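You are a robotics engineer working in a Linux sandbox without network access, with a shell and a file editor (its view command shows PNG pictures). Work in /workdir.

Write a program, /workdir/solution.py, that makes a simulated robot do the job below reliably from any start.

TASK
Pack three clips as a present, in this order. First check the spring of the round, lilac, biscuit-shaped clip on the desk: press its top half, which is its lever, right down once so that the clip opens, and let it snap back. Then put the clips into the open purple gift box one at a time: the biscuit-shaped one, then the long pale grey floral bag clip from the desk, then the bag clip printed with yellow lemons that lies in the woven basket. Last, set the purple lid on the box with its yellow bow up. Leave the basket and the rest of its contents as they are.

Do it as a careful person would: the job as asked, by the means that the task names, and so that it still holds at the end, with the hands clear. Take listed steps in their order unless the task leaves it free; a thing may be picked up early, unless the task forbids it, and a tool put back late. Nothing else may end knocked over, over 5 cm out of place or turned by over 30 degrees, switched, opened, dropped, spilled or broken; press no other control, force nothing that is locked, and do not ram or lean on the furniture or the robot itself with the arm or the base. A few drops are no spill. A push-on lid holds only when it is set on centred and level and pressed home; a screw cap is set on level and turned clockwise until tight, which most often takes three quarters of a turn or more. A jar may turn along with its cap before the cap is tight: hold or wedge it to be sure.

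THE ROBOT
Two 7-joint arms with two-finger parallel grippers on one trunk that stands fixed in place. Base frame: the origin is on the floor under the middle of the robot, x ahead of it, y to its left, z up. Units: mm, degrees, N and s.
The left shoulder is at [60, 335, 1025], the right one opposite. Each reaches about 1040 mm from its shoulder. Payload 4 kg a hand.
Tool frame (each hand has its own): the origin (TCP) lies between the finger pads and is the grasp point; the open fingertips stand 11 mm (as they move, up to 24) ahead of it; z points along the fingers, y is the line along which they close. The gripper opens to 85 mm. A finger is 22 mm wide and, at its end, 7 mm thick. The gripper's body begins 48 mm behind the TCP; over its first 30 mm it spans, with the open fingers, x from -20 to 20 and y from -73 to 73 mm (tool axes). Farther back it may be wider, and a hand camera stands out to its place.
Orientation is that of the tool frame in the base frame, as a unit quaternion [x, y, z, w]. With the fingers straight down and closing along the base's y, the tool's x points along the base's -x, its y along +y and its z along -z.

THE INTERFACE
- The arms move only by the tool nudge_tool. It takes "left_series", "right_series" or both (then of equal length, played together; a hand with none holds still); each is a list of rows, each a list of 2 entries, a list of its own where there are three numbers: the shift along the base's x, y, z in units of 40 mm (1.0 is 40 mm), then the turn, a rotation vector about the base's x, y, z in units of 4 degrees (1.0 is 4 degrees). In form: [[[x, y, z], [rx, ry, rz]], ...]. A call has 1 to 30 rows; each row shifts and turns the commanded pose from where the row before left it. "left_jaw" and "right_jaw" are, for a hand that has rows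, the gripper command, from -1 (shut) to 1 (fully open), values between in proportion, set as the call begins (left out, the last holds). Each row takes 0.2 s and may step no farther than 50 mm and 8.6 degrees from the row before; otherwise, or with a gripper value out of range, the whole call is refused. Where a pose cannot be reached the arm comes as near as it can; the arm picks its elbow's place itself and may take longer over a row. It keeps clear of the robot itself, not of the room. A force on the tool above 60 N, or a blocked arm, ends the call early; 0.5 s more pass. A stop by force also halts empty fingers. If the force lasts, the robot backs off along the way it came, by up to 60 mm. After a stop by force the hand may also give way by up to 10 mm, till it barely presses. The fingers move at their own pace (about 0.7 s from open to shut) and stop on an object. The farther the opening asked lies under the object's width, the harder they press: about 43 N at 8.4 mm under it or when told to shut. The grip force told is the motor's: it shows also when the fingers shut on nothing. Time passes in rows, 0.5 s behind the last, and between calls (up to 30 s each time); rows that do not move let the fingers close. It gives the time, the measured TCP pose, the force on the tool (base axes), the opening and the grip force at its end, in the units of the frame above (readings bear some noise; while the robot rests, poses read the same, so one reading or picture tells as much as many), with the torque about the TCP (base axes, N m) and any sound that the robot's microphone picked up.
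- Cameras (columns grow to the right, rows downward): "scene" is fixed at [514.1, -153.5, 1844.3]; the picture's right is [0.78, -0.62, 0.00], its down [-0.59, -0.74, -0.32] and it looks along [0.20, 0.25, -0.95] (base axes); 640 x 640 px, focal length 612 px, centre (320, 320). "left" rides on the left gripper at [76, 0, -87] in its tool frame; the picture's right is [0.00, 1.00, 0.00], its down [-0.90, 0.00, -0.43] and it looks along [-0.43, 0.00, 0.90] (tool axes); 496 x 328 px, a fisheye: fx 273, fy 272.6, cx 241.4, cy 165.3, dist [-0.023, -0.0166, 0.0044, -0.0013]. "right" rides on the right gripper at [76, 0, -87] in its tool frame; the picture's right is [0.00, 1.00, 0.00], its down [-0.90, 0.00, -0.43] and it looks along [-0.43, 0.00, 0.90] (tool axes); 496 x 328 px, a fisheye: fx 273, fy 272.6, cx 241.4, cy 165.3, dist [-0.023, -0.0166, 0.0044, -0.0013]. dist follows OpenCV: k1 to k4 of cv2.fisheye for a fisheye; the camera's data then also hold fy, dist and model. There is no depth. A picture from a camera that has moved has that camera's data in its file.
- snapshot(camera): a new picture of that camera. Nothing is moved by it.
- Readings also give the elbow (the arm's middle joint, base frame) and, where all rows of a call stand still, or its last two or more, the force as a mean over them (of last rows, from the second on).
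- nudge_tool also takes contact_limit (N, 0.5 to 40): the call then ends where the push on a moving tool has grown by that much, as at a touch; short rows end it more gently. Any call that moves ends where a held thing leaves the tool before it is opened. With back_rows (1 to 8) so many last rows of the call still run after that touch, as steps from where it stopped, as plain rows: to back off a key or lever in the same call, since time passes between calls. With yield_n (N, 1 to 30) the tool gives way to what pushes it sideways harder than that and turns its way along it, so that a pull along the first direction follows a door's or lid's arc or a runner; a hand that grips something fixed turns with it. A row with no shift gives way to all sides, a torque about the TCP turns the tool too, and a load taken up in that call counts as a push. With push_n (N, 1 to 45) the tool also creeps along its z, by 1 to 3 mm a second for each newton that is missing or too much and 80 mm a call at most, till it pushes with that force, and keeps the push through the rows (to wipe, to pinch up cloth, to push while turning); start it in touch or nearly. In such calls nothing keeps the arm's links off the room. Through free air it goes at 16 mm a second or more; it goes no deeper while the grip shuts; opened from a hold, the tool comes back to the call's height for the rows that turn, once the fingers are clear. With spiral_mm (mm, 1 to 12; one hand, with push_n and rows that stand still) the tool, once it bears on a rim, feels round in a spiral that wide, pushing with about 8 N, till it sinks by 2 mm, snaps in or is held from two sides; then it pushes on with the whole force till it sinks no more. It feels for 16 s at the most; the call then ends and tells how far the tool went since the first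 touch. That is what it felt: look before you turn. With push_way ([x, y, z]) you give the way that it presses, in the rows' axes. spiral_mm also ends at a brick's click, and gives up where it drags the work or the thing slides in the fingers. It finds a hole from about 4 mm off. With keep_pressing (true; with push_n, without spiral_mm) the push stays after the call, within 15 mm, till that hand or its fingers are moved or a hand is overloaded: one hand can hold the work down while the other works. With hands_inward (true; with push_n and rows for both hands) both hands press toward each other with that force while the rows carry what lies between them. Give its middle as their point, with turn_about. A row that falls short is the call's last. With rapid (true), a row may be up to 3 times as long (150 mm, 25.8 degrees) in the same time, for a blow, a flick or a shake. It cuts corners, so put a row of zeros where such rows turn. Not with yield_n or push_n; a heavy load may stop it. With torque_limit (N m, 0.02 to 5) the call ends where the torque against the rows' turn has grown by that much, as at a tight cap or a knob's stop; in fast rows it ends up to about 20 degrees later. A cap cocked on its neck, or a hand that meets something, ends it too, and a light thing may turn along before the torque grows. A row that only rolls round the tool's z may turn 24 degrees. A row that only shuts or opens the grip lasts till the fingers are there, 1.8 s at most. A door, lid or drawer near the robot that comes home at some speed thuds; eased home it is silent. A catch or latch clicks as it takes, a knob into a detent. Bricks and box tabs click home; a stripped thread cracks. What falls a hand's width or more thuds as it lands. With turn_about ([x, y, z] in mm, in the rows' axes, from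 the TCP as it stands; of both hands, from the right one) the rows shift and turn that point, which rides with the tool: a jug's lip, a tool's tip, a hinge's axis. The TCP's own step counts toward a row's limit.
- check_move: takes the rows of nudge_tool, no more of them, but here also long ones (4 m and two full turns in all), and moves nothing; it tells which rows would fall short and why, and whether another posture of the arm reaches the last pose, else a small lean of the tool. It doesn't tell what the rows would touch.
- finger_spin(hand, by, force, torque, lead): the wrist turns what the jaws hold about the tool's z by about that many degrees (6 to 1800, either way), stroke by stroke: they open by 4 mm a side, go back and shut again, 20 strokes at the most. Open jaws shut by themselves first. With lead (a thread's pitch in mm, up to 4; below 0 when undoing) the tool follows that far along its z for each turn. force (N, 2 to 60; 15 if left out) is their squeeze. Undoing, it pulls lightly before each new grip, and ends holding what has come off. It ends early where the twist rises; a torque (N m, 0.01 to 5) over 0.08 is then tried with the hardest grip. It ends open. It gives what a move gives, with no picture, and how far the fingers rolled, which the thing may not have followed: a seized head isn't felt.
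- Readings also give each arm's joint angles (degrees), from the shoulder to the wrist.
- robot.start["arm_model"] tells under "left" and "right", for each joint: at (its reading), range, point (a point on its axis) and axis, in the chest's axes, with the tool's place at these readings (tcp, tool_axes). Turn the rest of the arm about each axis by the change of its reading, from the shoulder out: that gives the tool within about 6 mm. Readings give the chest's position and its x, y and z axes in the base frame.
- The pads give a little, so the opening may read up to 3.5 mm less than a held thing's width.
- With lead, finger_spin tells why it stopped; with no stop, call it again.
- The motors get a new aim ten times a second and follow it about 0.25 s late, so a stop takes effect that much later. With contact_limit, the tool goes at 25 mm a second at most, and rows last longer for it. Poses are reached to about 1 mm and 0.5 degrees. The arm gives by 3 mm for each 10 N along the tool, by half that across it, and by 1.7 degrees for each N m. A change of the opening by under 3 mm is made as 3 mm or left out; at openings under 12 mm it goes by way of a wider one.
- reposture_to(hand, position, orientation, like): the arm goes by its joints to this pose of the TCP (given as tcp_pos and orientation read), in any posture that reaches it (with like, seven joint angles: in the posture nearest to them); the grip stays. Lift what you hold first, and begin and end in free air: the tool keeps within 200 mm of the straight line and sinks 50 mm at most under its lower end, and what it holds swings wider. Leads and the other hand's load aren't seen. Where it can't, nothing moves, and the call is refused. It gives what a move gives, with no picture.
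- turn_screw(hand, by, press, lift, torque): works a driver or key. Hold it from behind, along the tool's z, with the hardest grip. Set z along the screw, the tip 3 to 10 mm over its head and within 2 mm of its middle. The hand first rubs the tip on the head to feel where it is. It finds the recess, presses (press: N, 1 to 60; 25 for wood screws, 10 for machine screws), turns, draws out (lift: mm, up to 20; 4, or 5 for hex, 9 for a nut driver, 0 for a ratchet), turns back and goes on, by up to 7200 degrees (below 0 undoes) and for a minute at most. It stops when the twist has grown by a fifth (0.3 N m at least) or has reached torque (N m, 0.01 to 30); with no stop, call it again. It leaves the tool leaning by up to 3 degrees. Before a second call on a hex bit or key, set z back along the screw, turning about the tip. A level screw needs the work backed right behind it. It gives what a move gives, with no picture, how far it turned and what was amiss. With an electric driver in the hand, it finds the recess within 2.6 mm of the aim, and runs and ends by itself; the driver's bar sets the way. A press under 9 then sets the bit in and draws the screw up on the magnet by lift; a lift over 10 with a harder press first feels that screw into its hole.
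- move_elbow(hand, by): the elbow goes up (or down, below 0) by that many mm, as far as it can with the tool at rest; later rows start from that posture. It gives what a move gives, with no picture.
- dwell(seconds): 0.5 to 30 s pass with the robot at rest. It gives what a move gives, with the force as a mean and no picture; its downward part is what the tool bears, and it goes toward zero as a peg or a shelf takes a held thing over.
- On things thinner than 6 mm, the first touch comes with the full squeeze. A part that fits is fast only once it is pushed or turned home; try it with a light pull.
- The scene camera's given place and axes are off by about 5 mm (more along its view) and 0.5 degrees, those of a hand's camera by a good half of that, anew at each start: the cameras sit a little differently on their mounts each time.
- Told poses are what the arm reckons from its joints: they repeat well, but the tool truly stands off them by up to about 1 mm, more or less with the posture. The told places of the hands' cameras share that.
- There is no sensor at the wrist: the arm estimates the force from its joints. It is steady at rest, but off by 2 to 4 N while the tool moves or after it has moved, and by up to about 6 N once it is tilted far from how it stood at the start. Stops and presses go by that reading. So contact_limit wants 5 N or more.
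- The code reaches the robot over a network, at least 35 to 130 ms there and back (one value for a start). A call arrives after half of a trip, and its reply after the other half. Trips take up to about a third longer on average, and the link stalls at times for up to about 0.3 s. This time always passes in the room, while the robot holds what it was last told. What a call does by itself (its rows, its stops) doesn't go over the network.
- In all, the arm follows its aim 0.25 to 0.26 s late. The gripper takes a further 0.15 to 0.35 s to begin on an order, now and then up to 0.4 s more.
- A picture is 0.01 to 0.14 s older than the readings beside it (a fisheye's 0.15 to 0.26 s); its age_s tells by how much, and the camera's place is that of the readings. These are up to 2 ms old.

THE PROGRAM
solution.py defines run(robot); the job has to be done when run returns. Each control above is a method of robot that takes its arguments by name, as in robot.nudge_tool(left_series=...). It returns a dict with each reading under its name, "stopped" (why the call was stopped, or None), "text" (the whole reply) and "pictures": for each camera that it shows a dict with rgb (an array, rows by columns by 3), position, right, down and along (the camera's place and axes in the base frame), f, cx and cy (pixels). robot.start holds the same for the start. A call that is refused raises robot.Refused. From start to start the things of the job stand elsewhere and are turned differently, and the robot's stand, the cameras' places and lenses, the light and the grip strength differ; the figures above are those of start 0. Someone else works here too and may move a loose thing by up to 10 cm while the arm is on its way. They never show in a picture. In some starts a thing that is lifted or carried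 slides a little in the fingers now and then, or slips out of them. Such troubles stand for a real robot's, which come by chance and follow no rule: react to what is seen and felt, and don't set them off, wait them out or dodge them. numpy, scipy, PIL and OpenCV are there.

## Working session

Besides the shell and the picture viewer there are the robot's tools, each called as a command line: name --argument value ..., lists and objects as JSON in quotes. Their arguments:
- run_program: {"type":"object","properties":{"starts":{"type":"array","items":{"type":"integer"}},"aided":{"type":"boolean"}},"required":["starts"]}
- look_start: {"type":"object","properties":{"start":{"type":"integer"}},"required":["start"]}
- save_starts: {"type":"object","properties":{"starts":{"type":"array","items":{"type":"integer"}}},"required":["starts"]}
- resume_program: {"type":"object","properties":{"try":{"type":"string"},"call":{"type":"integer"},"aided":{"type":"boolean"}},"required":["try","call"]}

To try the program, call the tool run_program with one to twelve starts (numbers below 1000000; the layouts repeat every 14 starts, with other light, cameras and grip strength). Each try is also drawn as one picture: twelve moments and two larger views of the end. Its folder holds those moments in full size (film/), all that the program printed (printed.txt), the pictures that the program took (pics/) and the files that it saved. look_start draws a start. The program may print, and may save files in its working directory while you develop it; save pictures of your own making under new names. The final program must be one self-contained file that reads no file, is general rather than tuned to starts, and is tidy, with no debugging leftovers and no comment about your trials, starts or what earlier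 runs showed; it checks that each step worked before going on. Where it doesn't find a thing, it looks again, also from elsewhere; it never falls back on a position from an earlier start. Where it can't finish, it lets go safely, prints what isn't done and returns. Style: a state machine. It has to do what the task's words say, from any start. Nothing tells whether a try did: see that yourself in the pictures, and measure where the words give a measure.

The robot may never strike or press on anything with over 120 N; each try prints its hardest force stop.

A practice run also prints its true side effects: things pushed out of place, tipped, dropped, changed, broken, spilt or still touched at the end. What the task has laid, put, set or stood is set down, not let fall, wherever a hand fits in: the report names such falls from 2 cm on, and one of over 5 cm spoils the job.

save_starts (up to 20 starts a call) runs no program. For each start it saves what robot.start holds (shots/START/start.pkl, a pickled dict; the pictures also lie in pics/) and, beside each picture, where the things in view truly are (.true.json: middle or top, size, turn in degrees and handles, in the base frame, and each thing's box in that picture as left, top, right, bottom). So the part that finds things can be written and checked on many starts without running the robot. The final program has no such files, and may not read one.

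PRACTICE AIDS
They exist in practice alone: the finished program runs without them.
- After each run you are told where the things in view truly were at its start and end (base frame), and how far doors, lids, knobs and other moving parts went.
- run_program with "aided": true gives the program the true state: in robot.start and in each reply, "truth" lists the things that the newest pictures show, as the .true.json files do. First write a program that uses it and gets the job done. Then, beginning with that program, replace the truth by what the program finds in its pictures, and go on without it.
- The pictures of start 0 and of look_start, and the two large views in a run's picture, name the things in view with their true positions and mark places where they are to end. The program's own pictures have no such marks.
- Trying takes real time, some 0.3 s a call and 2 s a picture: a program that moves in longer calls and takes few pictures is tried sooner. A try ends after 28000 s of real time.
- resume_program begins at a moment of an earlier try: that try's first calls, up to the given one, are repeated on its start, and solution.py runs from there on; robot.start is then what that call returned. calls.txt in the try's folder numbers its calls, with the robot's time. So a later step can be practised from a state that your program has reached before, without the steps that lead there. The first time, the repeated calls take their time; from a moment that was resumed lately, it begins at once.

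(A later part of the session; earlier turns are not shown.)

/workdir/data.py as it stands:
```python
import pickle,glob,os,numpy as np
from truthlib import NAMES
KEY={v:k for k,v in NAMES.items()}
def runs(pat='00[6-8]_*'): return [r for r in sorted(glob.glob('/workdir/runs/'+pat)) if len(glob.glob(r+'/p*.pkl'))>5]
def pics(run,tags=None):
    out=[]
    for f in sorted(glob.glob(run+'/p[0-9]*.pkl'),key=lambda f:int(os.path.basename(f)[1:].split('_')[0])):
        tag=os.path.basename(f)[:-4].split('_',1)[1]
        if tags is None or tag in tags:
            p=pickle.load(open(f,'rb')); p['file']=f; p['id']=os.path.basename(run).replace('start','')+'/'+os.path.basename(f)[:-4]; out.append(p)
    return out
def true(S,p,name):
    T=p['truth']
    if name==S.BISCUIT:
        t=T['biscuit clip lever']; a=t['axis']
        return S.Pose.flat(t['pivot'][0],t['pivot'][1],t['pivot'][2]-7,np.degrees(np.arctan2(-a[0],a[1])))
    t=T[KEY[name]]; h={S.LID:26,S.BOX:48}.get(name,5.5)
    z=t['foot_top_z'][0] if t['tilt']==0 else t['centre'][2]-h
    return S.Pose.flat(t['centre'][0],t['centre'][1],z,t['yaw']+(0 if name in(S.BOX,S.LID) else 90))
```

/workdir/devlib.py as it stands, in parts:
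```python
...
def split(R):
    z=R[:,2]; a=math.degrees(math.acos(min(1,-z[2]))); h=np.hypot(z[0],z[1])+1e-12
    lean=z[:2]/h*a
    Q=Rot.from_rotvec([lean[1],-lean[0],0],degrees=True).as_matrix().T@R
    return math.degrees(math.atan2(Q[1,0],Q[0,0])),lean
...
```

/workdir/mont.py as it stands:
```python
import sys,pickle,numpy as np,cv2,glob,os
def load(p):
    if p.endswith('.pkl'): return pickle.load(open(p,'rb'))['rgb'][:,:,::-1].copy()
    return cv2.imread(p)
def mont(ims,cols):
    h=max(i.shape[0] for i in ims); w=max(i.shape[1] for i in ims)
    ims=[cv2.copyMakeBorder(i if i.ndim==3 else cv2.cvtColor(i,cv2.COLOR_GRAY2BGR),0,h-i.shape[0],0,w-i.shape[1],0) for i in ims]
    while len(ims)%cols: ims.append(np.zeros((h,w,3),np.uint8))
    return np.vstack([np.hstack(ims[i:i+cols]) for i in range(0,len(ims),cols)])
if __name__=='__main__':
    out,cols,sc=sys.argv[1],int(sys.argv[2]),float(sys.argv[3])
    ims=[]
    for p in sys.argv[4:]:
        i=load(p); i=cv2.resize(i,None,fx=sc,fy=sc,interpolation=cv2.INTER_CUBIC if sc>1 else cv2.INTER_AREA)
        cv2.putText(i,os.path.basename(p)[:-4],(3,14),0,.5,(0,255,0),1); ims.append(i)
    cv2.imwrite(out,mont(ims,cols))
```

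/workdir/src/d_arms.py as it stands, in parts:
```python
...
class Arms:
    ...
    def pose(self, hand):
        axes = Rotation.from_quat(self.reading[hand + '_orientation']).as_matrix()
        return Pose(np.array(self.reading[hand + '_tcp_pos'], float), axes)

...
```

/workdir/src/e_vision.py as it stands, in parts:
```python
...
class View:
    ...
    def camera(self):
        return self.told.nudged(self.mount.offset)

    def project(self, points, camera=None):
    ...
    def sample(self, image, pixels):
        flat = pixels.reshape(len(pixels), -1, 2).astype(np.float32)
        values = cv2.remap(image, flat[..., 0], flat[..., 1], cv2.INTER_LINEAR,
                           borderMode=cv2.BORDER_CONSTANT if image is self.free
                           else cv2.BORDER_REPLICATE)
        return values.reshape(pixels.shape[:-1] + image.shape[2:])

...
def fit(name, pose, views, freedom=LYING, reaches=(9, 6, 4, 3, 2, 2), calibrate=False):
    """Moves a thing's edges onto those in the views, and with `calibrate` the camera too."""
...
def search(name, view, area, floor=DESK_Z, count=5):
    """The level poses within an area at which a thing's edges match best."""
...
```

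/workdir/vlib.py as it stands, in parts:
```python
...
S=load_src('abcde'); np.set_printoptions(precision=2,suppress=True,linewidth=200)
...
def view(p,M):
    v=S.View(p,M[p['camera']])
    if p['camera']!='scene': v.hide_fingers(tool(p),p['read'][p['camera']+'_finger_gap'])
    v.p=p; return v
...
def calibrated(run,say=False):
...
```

run_program --starts '[100,101,102,103]'

```text
start 100: the program ran to its end; ended at 266 s after 144 calls; force stops 0; side effects: none; picture: runs/009_start100/film.png
truly, at the start (base frame, mm): biscuit clip lever middle [714.0, 95.0, 770.0], turned to -0.0 degrees (shut 0.0, open 16.0); biscuit shaped clip middle [715.0, 95.0, 764.0], turned 87.0 degrees; gift box middle [668.0, -56.0, 808.0], turned 39.0 degrees; grey floral bag clip middle [810.0, -78.0, 765.0], turned -167.0 degrees; box lid middle [787.0, -449.0, 786.0], turned -14.0 degrees
truly, at the end (base frame, mm): biscuit clip lever middle [688.0, -65.0, 774.0], turned to -0.0 degrees (shut 0.0, open 16.0); gift box middle [668.0, -56.0, 808.0], turned 39.0 degrees; lemon print bag clip middle [662.0, -23.0, 769.0], turned -83.0 degrees; box lid middle [668.0, -57.0, 857.0], turned 39.0 degrees
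truly, parts that move: biscuit clip lever turns from 0 (shut) to 16 (open) degrees: -0 at the start, -0 to 16 on the way, -0 at the end; grey floral bag clip lever turns from 0 (shut) to 20 (open) degrees: -0 at the start, -0 to -0 on the way, -0 at the end; label maker power key slides from 0 (shut) to 2 (open) mm: -0 at the start, -0 to -0 on the way, -0 at the end; top right drawer cabinet drawer slides from 0 (shut) to 315 (open) mm: 0 at the start, 0 to 0 on the way, 0 at the end; label maker print key slides from 0 (shut) to 2 (open) mm: -0 at the start, -0 to -0 on the way, -0 at the end; label maker space key slides from 0 (shut) to 2 (open) mm: -0 at the start, -0 to -0 on the way, -0 at the end; label maker delete key slides from 0 (shut) to 2 (open) mm: -0 at the start, -0 to -0 on the way, -0 at the end; label maker letter V key slides from 0 (shut) to 2 (open) mm: -0 at the start, -0 to -0 on the way, -0 at the end
Setback in PRESS: the biscuit clip has been moved steps done: 5

start 101: the program ran to its end; ended at 270 s after 162 calls; force stops 0; side effects: none; picture: runs/009_start101/film.png
truly, at the start (base frame, mm): biscuit clip lever middle [487.0, 104.0, 770.0], turned to -0.0 degrees (shut 0.0, open 16.0); biscuit shaped clip middle [487.0, 103.0, 764.0], turned 28.0 degrees; gift box middle [574.0, -87.0, 808.0], turned 5.0 degrees; grey floral bag clip middle [742.0, -177.0, 765.0], turned -124.0 degrees; lemon print bag clip middle [780.0, 233.0, 775.0], turned -69.0 degrees; box lid middle [487.0, -324.0, 786.0], turned -30.0 degrees
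truly, at the end (base frame, mm): biscuit clip lever middle [556.0, -70.0, 774.0], turned to -0.0 degrees (shut 0.0, open 16.0); gift box middle [574.0, -87.0, 808.0], turned 5.0 degrees; grey floral bag clip middle [597.0, -106.0, 775.0], turned -130.0 degrees; box lid middle [574.0, -87.0, 857.0], turned 5.0 degrees; floral pocket mirror middle [741.0, 355.0, 765.0], turned -130.0 degrees; lemon print bag clip lever middle [578.0, -94.0, 794.0], turned to -0.0 degrees (shut 0.0, open 20.0); grey floral bag clip lever middle [596.0, -105.0, 782.0], turned to -0.0 degrees (shut 0.0, open 20.0)
truly, parts that move: biscuit clip lever turns from 0 (shut) to 16 (open) degrees: -0 at the start, -0 to 16 on the way, -0 at the end; grey floral bag clip lever turns from 0 (shut) to 20 (open) degrees: -0 at the start, -0 to -0 on the way, -0 at the end; lemon print bag clip lever turns from 0 (shut) to 20 (open) degrees: -0 at the start, -0 to -0 on the way, -0 at the end; label maker power key slides from 0 (shut) to 2 (open) mm: -0 at the start, -0 to -0 on the way, -0 at the end; correction tape supply reel turns from 0 (shut) to 360 (open) degrees: -0 at the start, -0 to -0 on the way, 0 at the end; label maker print key slides from 0 (shut) to 2 (open) mm: -0 at the start, -0 to -0 on the way, -0 at the end; label maker space key slides from 0 (shut) to 2 (open) mm: -0 at the start, -0 to -0 on the way, -0 at the end; label maker delete key slides from 0 (shut) to 2 (open) mm: -0 at the start, -0 to -0 on the way, -0 at the end
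Setback in STOW: the right hand was stopped: stopped in row 5 (right hand): the held thing left the tool; the commanded pose is now the measured one
Setback in CAP: the right hand was stopped: stopped in row 5 (right hand): the held thing left the tool; the commanded pose is now the measured one steps done: 5

start 102: the program ran to its end; ended at 241 s after 142 calls; force stops 0; side effects: none; picture: runs/009_start102/film.png
truly, at the start (base frame, mm): biscuit clip lever middle [641.0, 159.0, 770.0], turned to -0.0 degrees (shut 0.0, open 16.0); biscuit shaped clip middle [640.0, 159.0, 764.0], turned -45.0 degrees; gift box middle [597.0, -5.0, 808.0], turned 138.0 degrees; grey floral bag clip middle [763.0, -39.0, 765.0], turned 111.0 degrees; lemon print bag clip middle [830.0, 283.0, 775.0], turned -69.0 degrees; box lid middle [670.0, -245.0, 786.0], turned -143.0 degrees
truly, at the end (base frame, mm): biscuit clip lever middle [552.0, -115.0, 774.0], turned to -0.0 degrees (shut 0.0, open 16.0); gift box middle [550.0, -89.0, 808.0], turned 140.0 degrees; box lid middle [549.0, -89.0, 857.0], turned -131.0 degrees; lemon print bag clip lever middle [558.0, -112.0, 789.0], turned to -0.0 degrees (shut 0.0, open 20.0)
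truly, parts that move: biscuit clip lever turns from 0 (shut) to 16 (open) degrees: -0 at the start, -0 to 16 on the way, -0 at the end; grey floral bag clip lever turns from 0 (shut) to 20 (open) degrees: -0 at the start, -0 to -0 on the way, -0 at the end; lemon print bag clip lever turns from 0 (shut) to 20 (open) degrees: -0 at the start, -0 to -0 on the way, -0 at the end; label maker power key slides from 0 (shut) to 2 (open) mm: -0 at the start, -0 to -0 on the way, -0 at the end; correction tape supply reel turns from 0 (shut) to 360 (open) degrees: -0 at the start, -0 to -0 on the way, -0 at the end; correction tape takeup reel turns from 0 (shut) to 360 (open) degrees: -0 at the start, -0 to -0 on the way, -0 at the end; label maker print key slides from 0 (shut) to 2 (open) mm: -0 at the start, -0 to -0 on the way, -0 at the end; label maker delete key slides from 0 (shut) to 2 (open) mm: -0 at the start, -0 to -0 on the way, -0 at the end
Setback in CALIBRATE: the gift box has been moved steps done: 5

start 103: the program ran to its end; ended at 280 s after 160 calls; force stops 0; side effects: none; picture: runs/009_start103/film.png
truly, at the start (base frame, mm): biscuit clip lever middle [683.0, 171.0, 770.0], turned to -0.0 degrees (shut 0.0, open 16.0); biscuit shaped clip middle [682.0, 172.0, 764.0], turned -137.0 degrees; gift box middle [602.0, -22.0, 808.0], turned -84.0 degrees; grey floral bag clip middle [738.0, -80.0, 765.0], turned -62.0 degrees; box lid middle [770.0, -263.0, 786.0], turned 170.0 degrees
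truly, at the end (base frame, mm): biscuit clip lever middle [617.0, -3.0, 774.0], turned to -0.0 degrees (shut 0.0, open 16.0); gift box middle [602.0, -22.0, 808.0], turned -85.0 degrees; box lid middle [602.0, -21.0, 857.0], turned -175.0 degrees
truly, parts that move: biscuit clip lever turns from 0 (shut) to 16 (open) degrees: -0 at the start, -0 to 16 on the way, -0 at the end; grey floral bag clip lever turns from 0 (shut) to 20 (open) degrees: -0 at the start, -0 to -0 on the way, -0 at the end; lemon print bag clip lever turns from 0 (shut) to 20 (open) degrees: -0 at the start, -0 to -0 on the way, -0 at the end; label maker power key slides from 0 (shut) to 2 (open) mm: -0 at the start, -0 to -0 on the way, -0 at the end; correction tape supply reel turns from 0 (shut) to 360 (open) degrees: -0 at the start, -0.1 to -0 on the way, -0.1 at the end; label maker print key slides from 0 (shut) to 2 (open) mm: -0 at the start, -0 to -0 on the way, -0 at the end; label maker space key slides from 0 (shut) to 2 (open) mm: -0 at the start, -0 to -0 on the way, -0 at the end; correction tape takeup reel turns from 0 (shut) to 360 (open) degrees: -0 at the start, -0 to -0 on the way, -0 at the end
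Setback in PICK: the left hand was stopped: stopped in row 3 (left hand): the held thing left the tool; the commanded pose is now the measured one
Setback in PICK: the fingers did not close on the lemon clip steps done: 5
```

```bash
cd /workdir; grep -n "" runs/009_start103/log.txt | sed -n '/Done: put the grey/,$p' | cut -c1-190 | head -120
```

```text
130:Done: put the grey floral clip in the box
131:FIND ['lemon clip']
132:    144.2 r n12 [399.8, -419.1, 1030.1] h0 l0 F[-0.3, 0.3, -1.1] g85.3/0.1 q[102, -2, 71, 18]  
133:    147.2 l n12 [774.8, 280.4, 905.3] h0 l15 F[-2.0, 0.5, 0.8] g84.8/0.1 q[52, -3, 61, -3]  
134:    snap 27 left
135:      find lemon clip (829.1 282.6 769.1 y20.7 t0.0) d3.3 0.66/1.00
136:      fit find basket (951.6 239.5 760.0 y4.7 t0.0) d1.7 0.20/0.48
137:PICK ['lemon clip']
138:      grasp left [842.4 285.9 799.4] rel -12 lean [  8. -15.   0.] gap 45.65 cost 11.6
139:    150.8 l n4 [842.0, 286.9, 914.6] h9 l19 F[-1.1, -0.8, 0.7] g46.0/0.1 q[17, 0, 80, -15]  
140:    snap 28 left
141:      find lemon clip (829.1 282.7 769.1 y20.9 t0.0) d0.0 0.64/0.98
142:    155.7 l n3 [842.9, 285.3, 829.8] h9 l17 F[0.2, -0.2, 0.6] g46.0/0.0 q[21, 1, 74, -16] CL 
143:    snap 29 left
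144:      find lemon clip (828.6 282.2 769.2 y20.9 t0.0) d0.7 0.65/1.00
145:    157.3 l n2 [841.8, 285.9, 829.2] h9 l17 F[0.6, -1.1, 2.0] g46.0/0.1 q[20, 0, 75, -16]  
146:    159.2 l n2 [841.8, 285.5, 799.4] h9 l17 F[0.8, 0.9, 0.9] g46.0/0.1 q[23, 1, 71, -17] CL 
147:    161.6 l n6 [841.9, 285.5, 800.3] h9 l17 F[0.0, 0.6, 1.6] g35.3/38.0 q[23, 1, 70, -17]  
148:    163.3 l n2 [841.9, 285.4, 828.0] h9 l17 F[-1.1, 1.4, 1.4] g35.3/38.7 q[20, 1, 74, -16]  
149:    164.6 l n3 [841.7, 286.8, 914.8] h9 l19 F[-0.4, 1.1, 1.2] g23.5/0.1 q[19, 1, 79, -16]  ['stopped in row 3 (left hand): the held thing left the tool; the commanded pose is now the mea
150:Setback in PICK: the left hand was stopped: stopped in row 3 (left hand): the held thing left the tool; the commanded pose is now the measured one
151:RECOVER ['lemon clip']
152:CHECK ['lemon clip']
153:    168.2 l n11 [553.1, -36.0, 937.9] h15 l15 F[0.5, -0.4, 0.1] g85.3/0.1 q[70, 3, 61, -56]  
154:    snap 30 left
155:      find gift box (601.1 -22.2 760.0 y5.6 t0.0) d0.7 0.77/1.00
156:FIND ['lemon clip']
157:    171.2 l n11 [779.8, 269.5, 906.2] h15 l15 F[1.0, 1.6, -0.4] g85.3/0.0 q[49, -2, 64, -20]  
158:    snap 31 left
159:      find lemon clip (842.7 272.9 769.0 y4.2 t0.0) d16.4 0.59/1.00
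160:      fit find basket (951.5 237.1 759.9 y4.7 t0.0) d2.5 0.18/0.42
161:PICK ['lemon clip']
162:      grasp left [829.3 272.6 796.2] rel -11 lean [ -0. -10.   0.] gap 39.65 cost 5.8
163:    175.5 l n5 [829.0, 272.6, 914.9] h-7 l13 F[0.2, 2.0, 1.9] g39.9/0.0 q[17, -4, 82, 3]  
164:    snap 32 left
165:      find lemon clip (841.5 273.9 769.0 y4.5 t0.0) d1.5 0.58/1.00
166:    180.4 l n3 [827.7, 273.1, 826.1] h-7 l10 F[-1.4, 1.2, 1.6] g39.9/0.1 q[22, -4, 76, 3] CL 
167:    snap 33 left
168:      find lemon clip (841.0 274.0 769.1 y4.7 t0.0) d0.5 0.48/1.00
169:    183.1 l n2 [828.6, 273.2, 803.2] h-6 l10 F[-2.4, 1.8, 8.9] g39.9/0.9 q[22, -4, 74, 3] CL 
170:    186.1 l n6 [830.2, 273.9, 804.8] h-6 l10 F[-2.2, 0.1, 9.6] g16.4/0.1 q[22, -4, 74, 3]  
171:Setback in PICK: the fingers did not close on the lemon clip
172:RECOVER ['lemon clip']
173:    188.7 l n6 [830.4, 273.9, 804.3] h-6 l10 F[0.0, -0.4, 1.5] g25.2/0.0 q[22, -4, 74, 3]  
174:    189.6 l n2 [828.1, 273.1, 826.6] h-6 l10 F[-2.3, 1.3, 1.6] g25.2/0.0 q[18, -4, 78, 3]  
175:    190.6 l n2 [830.4, 274.5, 834.5] h-6 l10 F[-2.3, 0.1, 0.9] g25.2/0.0 q[19, -3, 78, 3]  
176:    191.8 l n3 [830.3, 274.7, 914.6] h-6 l13 F[1.3, 2.4, 2.4] g25.2/0.0 q[16, -3, 83, 3]  
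177:CHECK ['lemon clip']
178:    194.8 l n11 [548.8, -23.1, 936.2] h-0 l15 F[-0.3, -0.2, -0.2] g85.3/0.1 q[77, 4, 55, -41]  
179:    snap 34 left
180:      find gift box (601.3 -21.7 759.9 y5.5 t0.0) d0.6 0.79/1.00
181:FIND ['lemon clip']
182:    197.7 l n11 [779.3, 283.4, 905.2] h0 l15 F[-1.2, -0.8, -0.4] g85.3/0.1 q[51, -3, 61, -3]  
183:    snap 35 left
184:      find lemon clip (845.0 268.7 769.0 y0.9 t0.0) d20.9 0.65/1.00
185:      fit find basket (951.4 238.1 759.9 y4.7 t0.1) d1.1 0.20/0.49
186:PICK ['lemon clip']
187:      grasp left [844.3 268.7 796.6] rel 0 lean [  0. -20.   0.] gap 43.0 cost 3.9
188:    202.3 l n4 [843.5, 267.9, 915.3] h1 l20 F[-0.2, 0.6, -0.3] g43.7/0.1 q[34, -3, 65, -5]  
189:    snap 36 left
190:      find lemon clip (845.3 269.7 769.1 y0.8 t0.0) d1.1 0.64/1.00
191:    207.2 l n3 [844.9, 270.1, 826.5] h1 l20 F[-0.9, 2.2, 2.9] g43.3/0.0 q[42, -3, 54, -5] CL 
192:    snap 37 left
193:      find lemon clip (845.0 269.3 769.2 y1.0 t0.0) d0.5 0.61/1.00
194:    208.8 l n2 [844.3, 269.2, 826.3] h1 l20 F[-0.9, 1.0, 1.5] g43.7/0.1 q[42, -3, 54, -5]  
195:    210.8 l n2 [845.3, 269.3, 803.2] h1 l20 F[-2.4, 1.6, 8.3] g43.7/0.4 q[43, -3, 51, -5] CL 
196:    212.9 l n6 [846.3, 268.0, 805.6] h1 l20 F[-2.6, 0.9, 8.3] g31.3/30.7 q[43, -3, 51, -5]  
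197:    214.1 l n2 [842.6, 270.7, 818.3] h2 l20 F[-0.2, 1.2, 1.4] g30.9/29.8 q[42, -2, 53, -6]  
198:    215.1 l n2 [844.7, 269.8, 826.6] h1 l20 F[-0.7, 0.5, -0.8] g30.9/29.2 q[41, -3, 54, -5]  
199:    216.2 l n3 [844.8, 269.9, 914.9] h1 l20 F[-1.2, 2.2, 1.1] g30.9/29.8 q[33, -3, 66, -5]  
200:STOW ['lemon clip']
201:    219.0 l n10 [617.4, -17.7, 924.8] h-41 l15 F[-1.4, 0.8, 1.8] g30.9/24.1 q[67, 9, 57, 2]  
202:    snap 38 left
203:      find gift box (600.5 -22.4 760.0 y5.6 t0.0) d1.1 0.77/0.57
204:      fit box_has_stayed gift box (600.5 -22.4 760.0 y5.6 t0.0) d0.0 0.77/0.57
205:    224.7 l n4 [619.0, -18.1, 813.4] h-41 l16 F[-1.0, 1.6, 2.1] g30.0/21.3 q[74, 10, 41, -1] CL ["stopped in row 4 (left hand): the force on the tool changed by as much as was asked; the
206:    snap 39 left
207:      find gift box (600.5 -22.0 760.0 y5.5 t0.0) d0.9 0.84/0.52
208:      fit box_has_stayed gift box (600.6 -22.0 760.0 y5.5 t0.0) d0.0 0.84/0.52
209:    227.0 l n6 [618.9, -18.1, 813.1] h-41 l16 F[-0.2, 0.2, 1.1] g38.9/0.1 q[74, 10, 41, -1]  
210:    228.0 l n2 [619.6, -18.3, 842.6] h-41 l16 F[-0.4, 1.5, 1.3] g38.9/0.0 q[73, 10, 45, 0]  
211:    229.2 l n3 [618.9, -17.7, 915.5] h-41 l16 F[-0.8, 0.8, 1.5] g38.9/0.0 q[68, 9, 55, 1]  
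212:CHECK ['lemon clip']
213:    230.9 l n3 [564.9, 14.2, 936.5] h-45 l15 F[-1.2, 1.4, 0.0] g85.3/0.2 q[82, 2, 50, 12]  
214:    snap 40 left
215:      find gift box (600.8 -22.5 760.0 y5.5 t0.0) d1.0 0.76/0.97
216:      find lemon clip (616.7 -14.7 763.9 y-37.2 t10.5) d3.3 0.43/1.00
217:Done: put the lemon clip in the box
218:FIND ['lid']
219:    234.1 l n11 [399.7, 419.3, 1030.6] h0 l0 F[-0.4, 0.3, 0.6] g85.3/0.1 q[102, -2, 71, 16]  
220:    236.7 r n10 [715.1, -266.0, 925.8] h-0 l15 F[-1.7, 0.3, -0.5] g85.3/0.2 q[69, -9, 55, 0]  
221:    snap 41 right
222:      find lid (768.9 -263.9 760.4 y169.5 t0.0) d2.9 0.69/1.00
223:    239.1 r n8 [548.2, -22.8, 936.3] h0 l15 F[0.1, 0.1, 0.2] g85.3/0.0 q[84, -2, 51, -32]  
224:    snap 42 right
225:      find gift box (600.8 -22.0 759.7 y5.7 t0.0) d0.5 0.80/1.00
226:PICK ['lid']
227:      grasp right [ 768.9 -263.9  816.9] rel -175 lean [0. 0. 0.] gap 44 cost 0.0
228:    241.9 r n9 [770.1, -263.8, 915.6] h-6 l2 F[-0.6, -0.8, 0.4] g44.1/0.1 q[14, -13, 96, -9]  
229:    snap 43 right
230:      find lid (770.6 -264.3 760.0 y170.1 t0.0) d1.8 0.47/0.89
231:    245.7 r n3 [770.5, -264.2, 846.7] h-5 l0 F[-0.4, 0.5, -0.6] g44.1/0.0 q[19, -12, 90, -8] CL 
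232:    snap 44 right
233:      find lid (768.7 -263.0 760.0 y169.3 t0.1) d2.4 0.51/0.77
234:    246.9 r n2 [768.9, -262.9, 846.7] h-6 l0 F[0.5, 0.2, 0.0] g44.1/0.1 q[21, -12, 89, -8]  
235:    248.9 r n2 [768.1, -263.1, 816.3] h-6 l0 F[-0.3, -0.9, -0.5] g44.1/0.1 q[25, -12, 84, -8] CL 
236:    251.3 r n6 [768.2, -262.8, 817.5] h-6 l0 F[-1.4, -1.2, 0.1] g18.1/34.7 q[25, -12, 84, -8]  
237:    252.2 r n2 [768.9, -263.1, 846.8] h-6 l1 F[0.2, 0.5, -1.3] g18.1/34.1 q[21, -12, 89, -8]  
238:    253.6 r n4 [768.8, -263.3, 949.4] h-6 l4 F[-0.4, 1.5, -0.5] g18.1/34.3 q[16, -12, 96, -9]  
239:CAP ['lid']
240:    255.5 r n5 [636.9, -218.2, 975.2] h11 l0 F[0.3, 0.4, -0.1] g17.2/31.6 q[59, -6, 80, 4]  
241:    snap 45 right
242:    258.3 r n10 [564.8, 174.5, 974.7] h11 l7 F[-1.2, 2.2, -1.2] g17.2/31.1 q[19, -8, 93, -33]  
243:    snap 46 right
244:      find gift box (604.0 -23.3 760.1 y5.0 t0.0) d3.5 0.57/0.92
245:      find gift box (600.3 -22.4 760.0 y5.2 t0.0) d0.6 0.75/0.94
246:      fit box_has_stayed gift box (602.0 -22.8 760.0 y5.3 t0.0) d1.8 0.65/0.94
247:    260.5 r n7 [600.4, -22.3, 922.0] h10 l0 F[0.5, 1.2, -2.1] g17.2/31.2 q[55, -7, 77, -15]  
248:    261.5 r n2 [600.3, -22.0, 921.9] h10 l0 F[0.5, 1.2, -2.1] g17.2/30.9 q[55, -7, 77, -15]  
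249:    262.5 r n2 [601.5, -21.5, 920.8] h11 l0 F[-0.4, 1.1, -0.5] g17.2/30.8 q[54, -7, 77, -14]  
```

View /workdir/runs/009_start103/film.png

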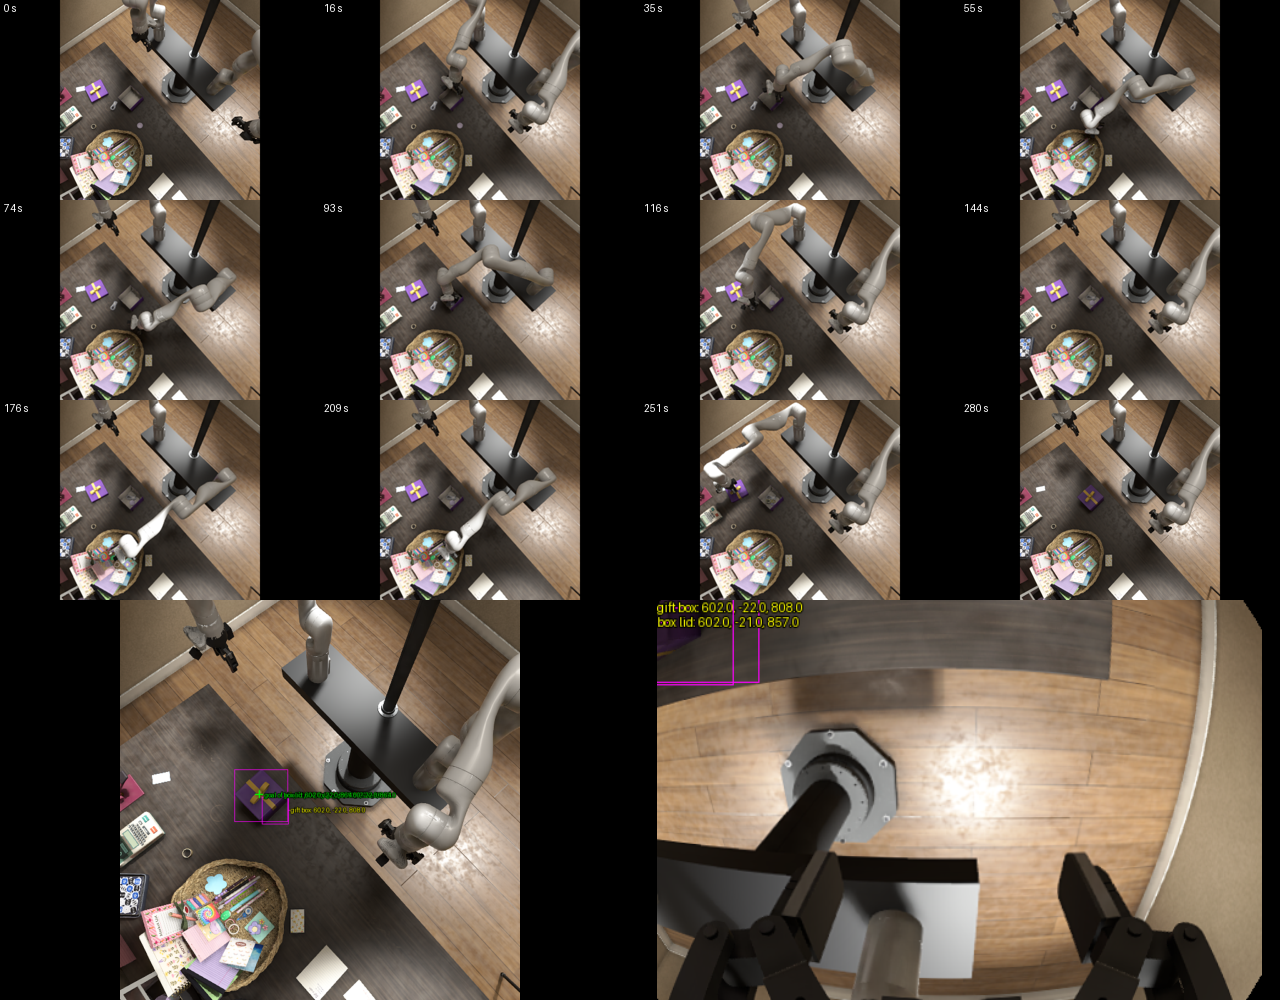

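```bash
cd /workdir; cat > rp.py <<'E'
import pickle,sys,cv2,numpy as np,re,glob
from mont import mont
def load(run):
    out=[]
    with open(f'/workdir/runs/{run}/replay.pkl','rb') as f:
        while True:
            try: out.append(pickle.load(f))
            except EOFError: return out
def snaps(run): return [None]+[list(r['pictures'].values())[0] for k,r in load(run) if k=='snapshot']
def img(p,label,sc=1,gain=True):
    i=p['rgb'][:,:,::-1].astype(float)
    if gain: i=255*np.clip(i/max(np.percentile(i,99.5),1),0,1)**0.8
    i=cv2.resize(i.astype(np.uint8),None,fx=sc,fy=sc,interpolation=cv2.INTER_CUBIC); cv2.putText(i,label,(3,14),0,.5,(0,255,0)); return i
if __name__=='__main__':
    ims=[]
    for a in sys.argv[3:]:
        run,ns=a.split(':'); run=glob.glob(f'/workdir/runs/*_start{run}')[-1].split('/')[-1]; P=snaps(run)
        for n in ns.split(','): ims.append(img(P[int(n)],run[9:]+':'+n,float(sys.argv[2])))
    cv2.imwrite('tmp/rp.png',mont(ims,int(sys.argv[1])))
E
python rp.py 3 1 103:29,31,33,35,37,42; python - <<'E'
import json
j=json.load(open('/workdir/shots/0/pics/000_scene.true.json'))
print({k:v for k,v in j.items() if k!='things'}); print([t for t in j['things'] if 'goal' in str(t)])
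E
```

```text
{'time_s': 0.0}
[]
```

View /workdir/tmp/rp.png

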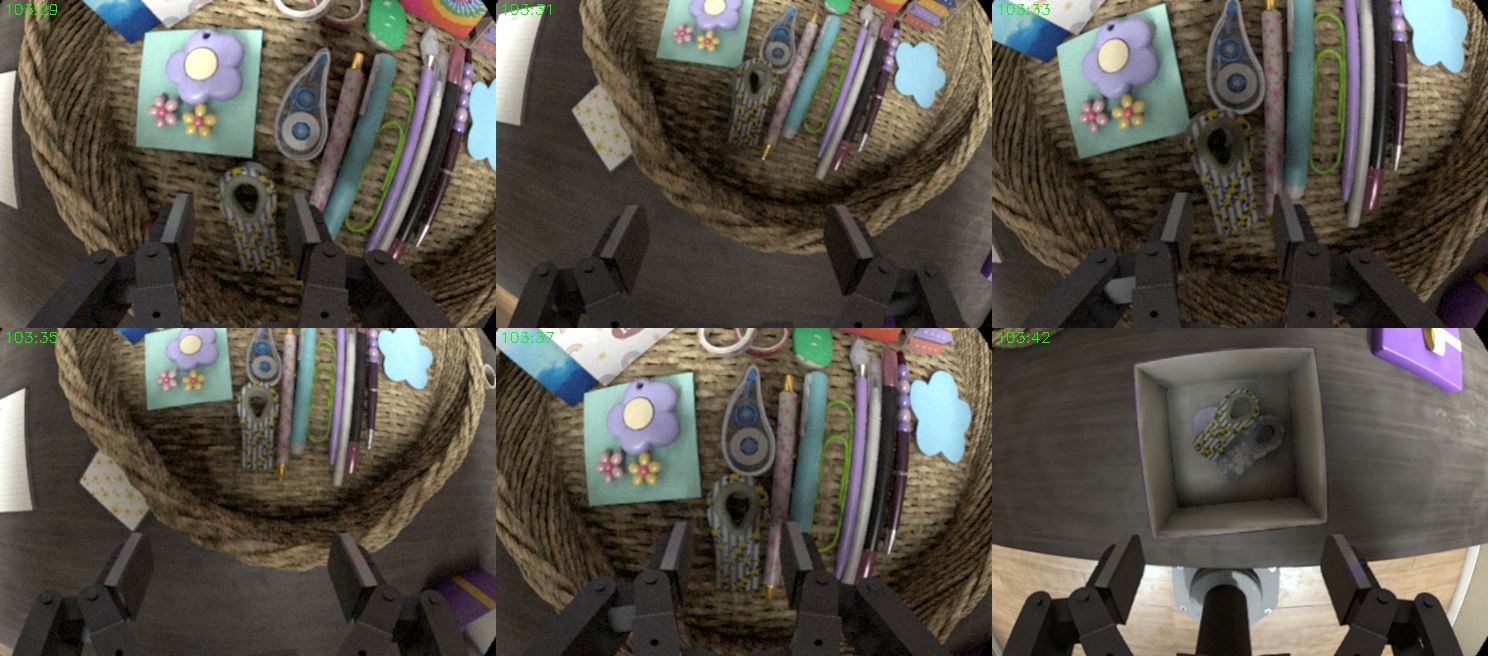

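```bash
cd /workdir; cat > t_nb.py <<'E'
from vlib import *
# plane sweep stereo over the basket from several scene pictures (different layouts) in the basket frame
V=[]
for r in runs():
    M=calibrated(r)
    for p in pics(r,('scene',))[:1]+pics(r,('basket',)):
        if not pics(r,('basket',)): continue
        t=true(S,pics(r,('basket',))[0],S.LEMON); c=t.at+[121,-43,-9]
        v=view(p,M)
        if p['camera']=='scene':
            f=S.search(S.LEMON,v,[(t.at[0]-30,t.at[0]+30),(t.at[1]-30,t.at[1]+30)],769,1)[0]; c=S.fit(S.LEMON,f.pose,[v],reaches=(3,2,2)).pose.at+[121,-43,-9]
        V.append((v,c,p['camera']))
print(len(V),[ (v.camera.at-c).round() for v,c,k in V][:8])
xs=np.arange(-230,230,2.); ys=np.arange(230,-230,-2.)
best=np.full((len(xs),len(ys)),-9.); H=np.zeros_like(best)
g=lambda a,s:cv2.GaussianBlur(a.astype(np.float32),(0,0),s)
for z in range(0,260,5):
    L=[];Wt=[]
    for v,c,k in V:
        pts=np.stack(np.broadcast_arrays(xs[::-1,None],ys[None,:],float(z)),-1)+c
        px=v.project(pts); l=np.log(v.sample(v.rgb,px)); l=g(l,.8)-g(l,4); l/=np.sqrt(g((l**2).sum(-1),4))[...,None]+.01
        L.append(l); Wt.append(v.sample(v.free,px).astype(np.float32))
    L=np.array(L);Wt=np.array(Wt); sc=np.array([k=='scene' for _,_,k in V])
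    a=(L[sc]*Wt[sc][...,None]).sum(0)/(Wt[sc].sum(0)[...,None]+1e-3); b=(L[~sc]*Wt[~sc][...,None]).sum(0)/(Wt[~sc].sum(0)[...,None]+1)
    s=g((a*b).sum(-1),4); H[s>best]=z; best=np.maximum(best,s)
    if z==20: top=np.clip(V[0][0].sample(V[0][0].rgb,V[0][0].project(np.stack(np.broadcast_arrays(xs[::-1,None],ys[None,:],20.),-1)+V[0][1])),0,255).astype(np.uint8)[:,:,::-1]
col=cv2.applyColorMap((H*1.3).clip(0,255).astype(np.uint8),cv2.COLORMAP_JET); col[best<.2]=0
cv2.imwrite('tmp/nb.png',cv2.resize(np.hstack([top,col]),None,fx=3,fy=3,interpolation=cv2.INTER_NEAREST))
for x in range(-60,200,20): 
    i=np.argmin(abs(xs[::-1]-x)); print(x,[int(H[i,j]) if best[i,j]>.25 else -1 for j in range(20,215,12)])
E
python t_nb.py
```

```text
28 [array([-487., -461., 1084.]), array([-100.,   10.,  309.]), array([-168.,  -94., 1058.]), array([-98.,   9., 310.]), array([-277.,   50., 1054.]), array([-99.,   9., 310.]), array([ -84., -573., 1127.]), array([-99.,   9., 309.])]
-60 [70, 75, 5, 25, 25, 25, 15, 15, 15, 15, 15, 10, 5, 10, -1, 65, 70]
-40 [75, 15, 5, 30, 25, 20, 15, 15, 15, 15, 15, 15, 15, 10, 15, 65, 65]
-20 [75, 10, 15, 30, 20, 20, 15, 15, 15, 15, 15, 15, 15, -1, 15, 15, 70]
0 [70, 50, 15, 15, 15, 15, 15, 5, 15, 15, 15, 10, 15, 15, 15, 15, 70]
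20 [60, 80, 65, 25, 30, 10, 15, 20, 15, 15, 15, 15, 10, 10, 10, -1, 70]
40 [95, 110, 115, 25, 40, 30, 20, 25, 15, 15, 25, 30, 35, 40, -1, -1, 70]
60 [90, -1, -1, 120, -1, 35, 15, 20, 30, 40, 35, 55, 75, 75, -1, -1, 30]
80 [90, -1, -1, 115, 115, 80, -1, -1, 65, 70, 85, 85, -1, -1, -1, -1, -1]
100 [-1, -1, -1, -1, -1, -1, -1, -1, -1, -1, -1, -1, 130, 130, -1, 95, -1]
120 [-1, -1, -1, -1, -1, -1, -1, 150, -1, -1, -1, 135, -1, -1, -1, -1, -1]
140 [-1, -1, -1, -1, -1, -1, -1, -1, -1, -1, -1, -1, -1, -1, -1, -1, -1]
160 [-1, -1, -1, -1, -1, -1, -1, -1, -1, -1, -1, -1, -1, -1, -1, -1, -1]
180 [-1, -1, -1, -1, -1, -1, -1, -1, -1, -1, -1, -1, -1, -1, -1, -1, -1]
```

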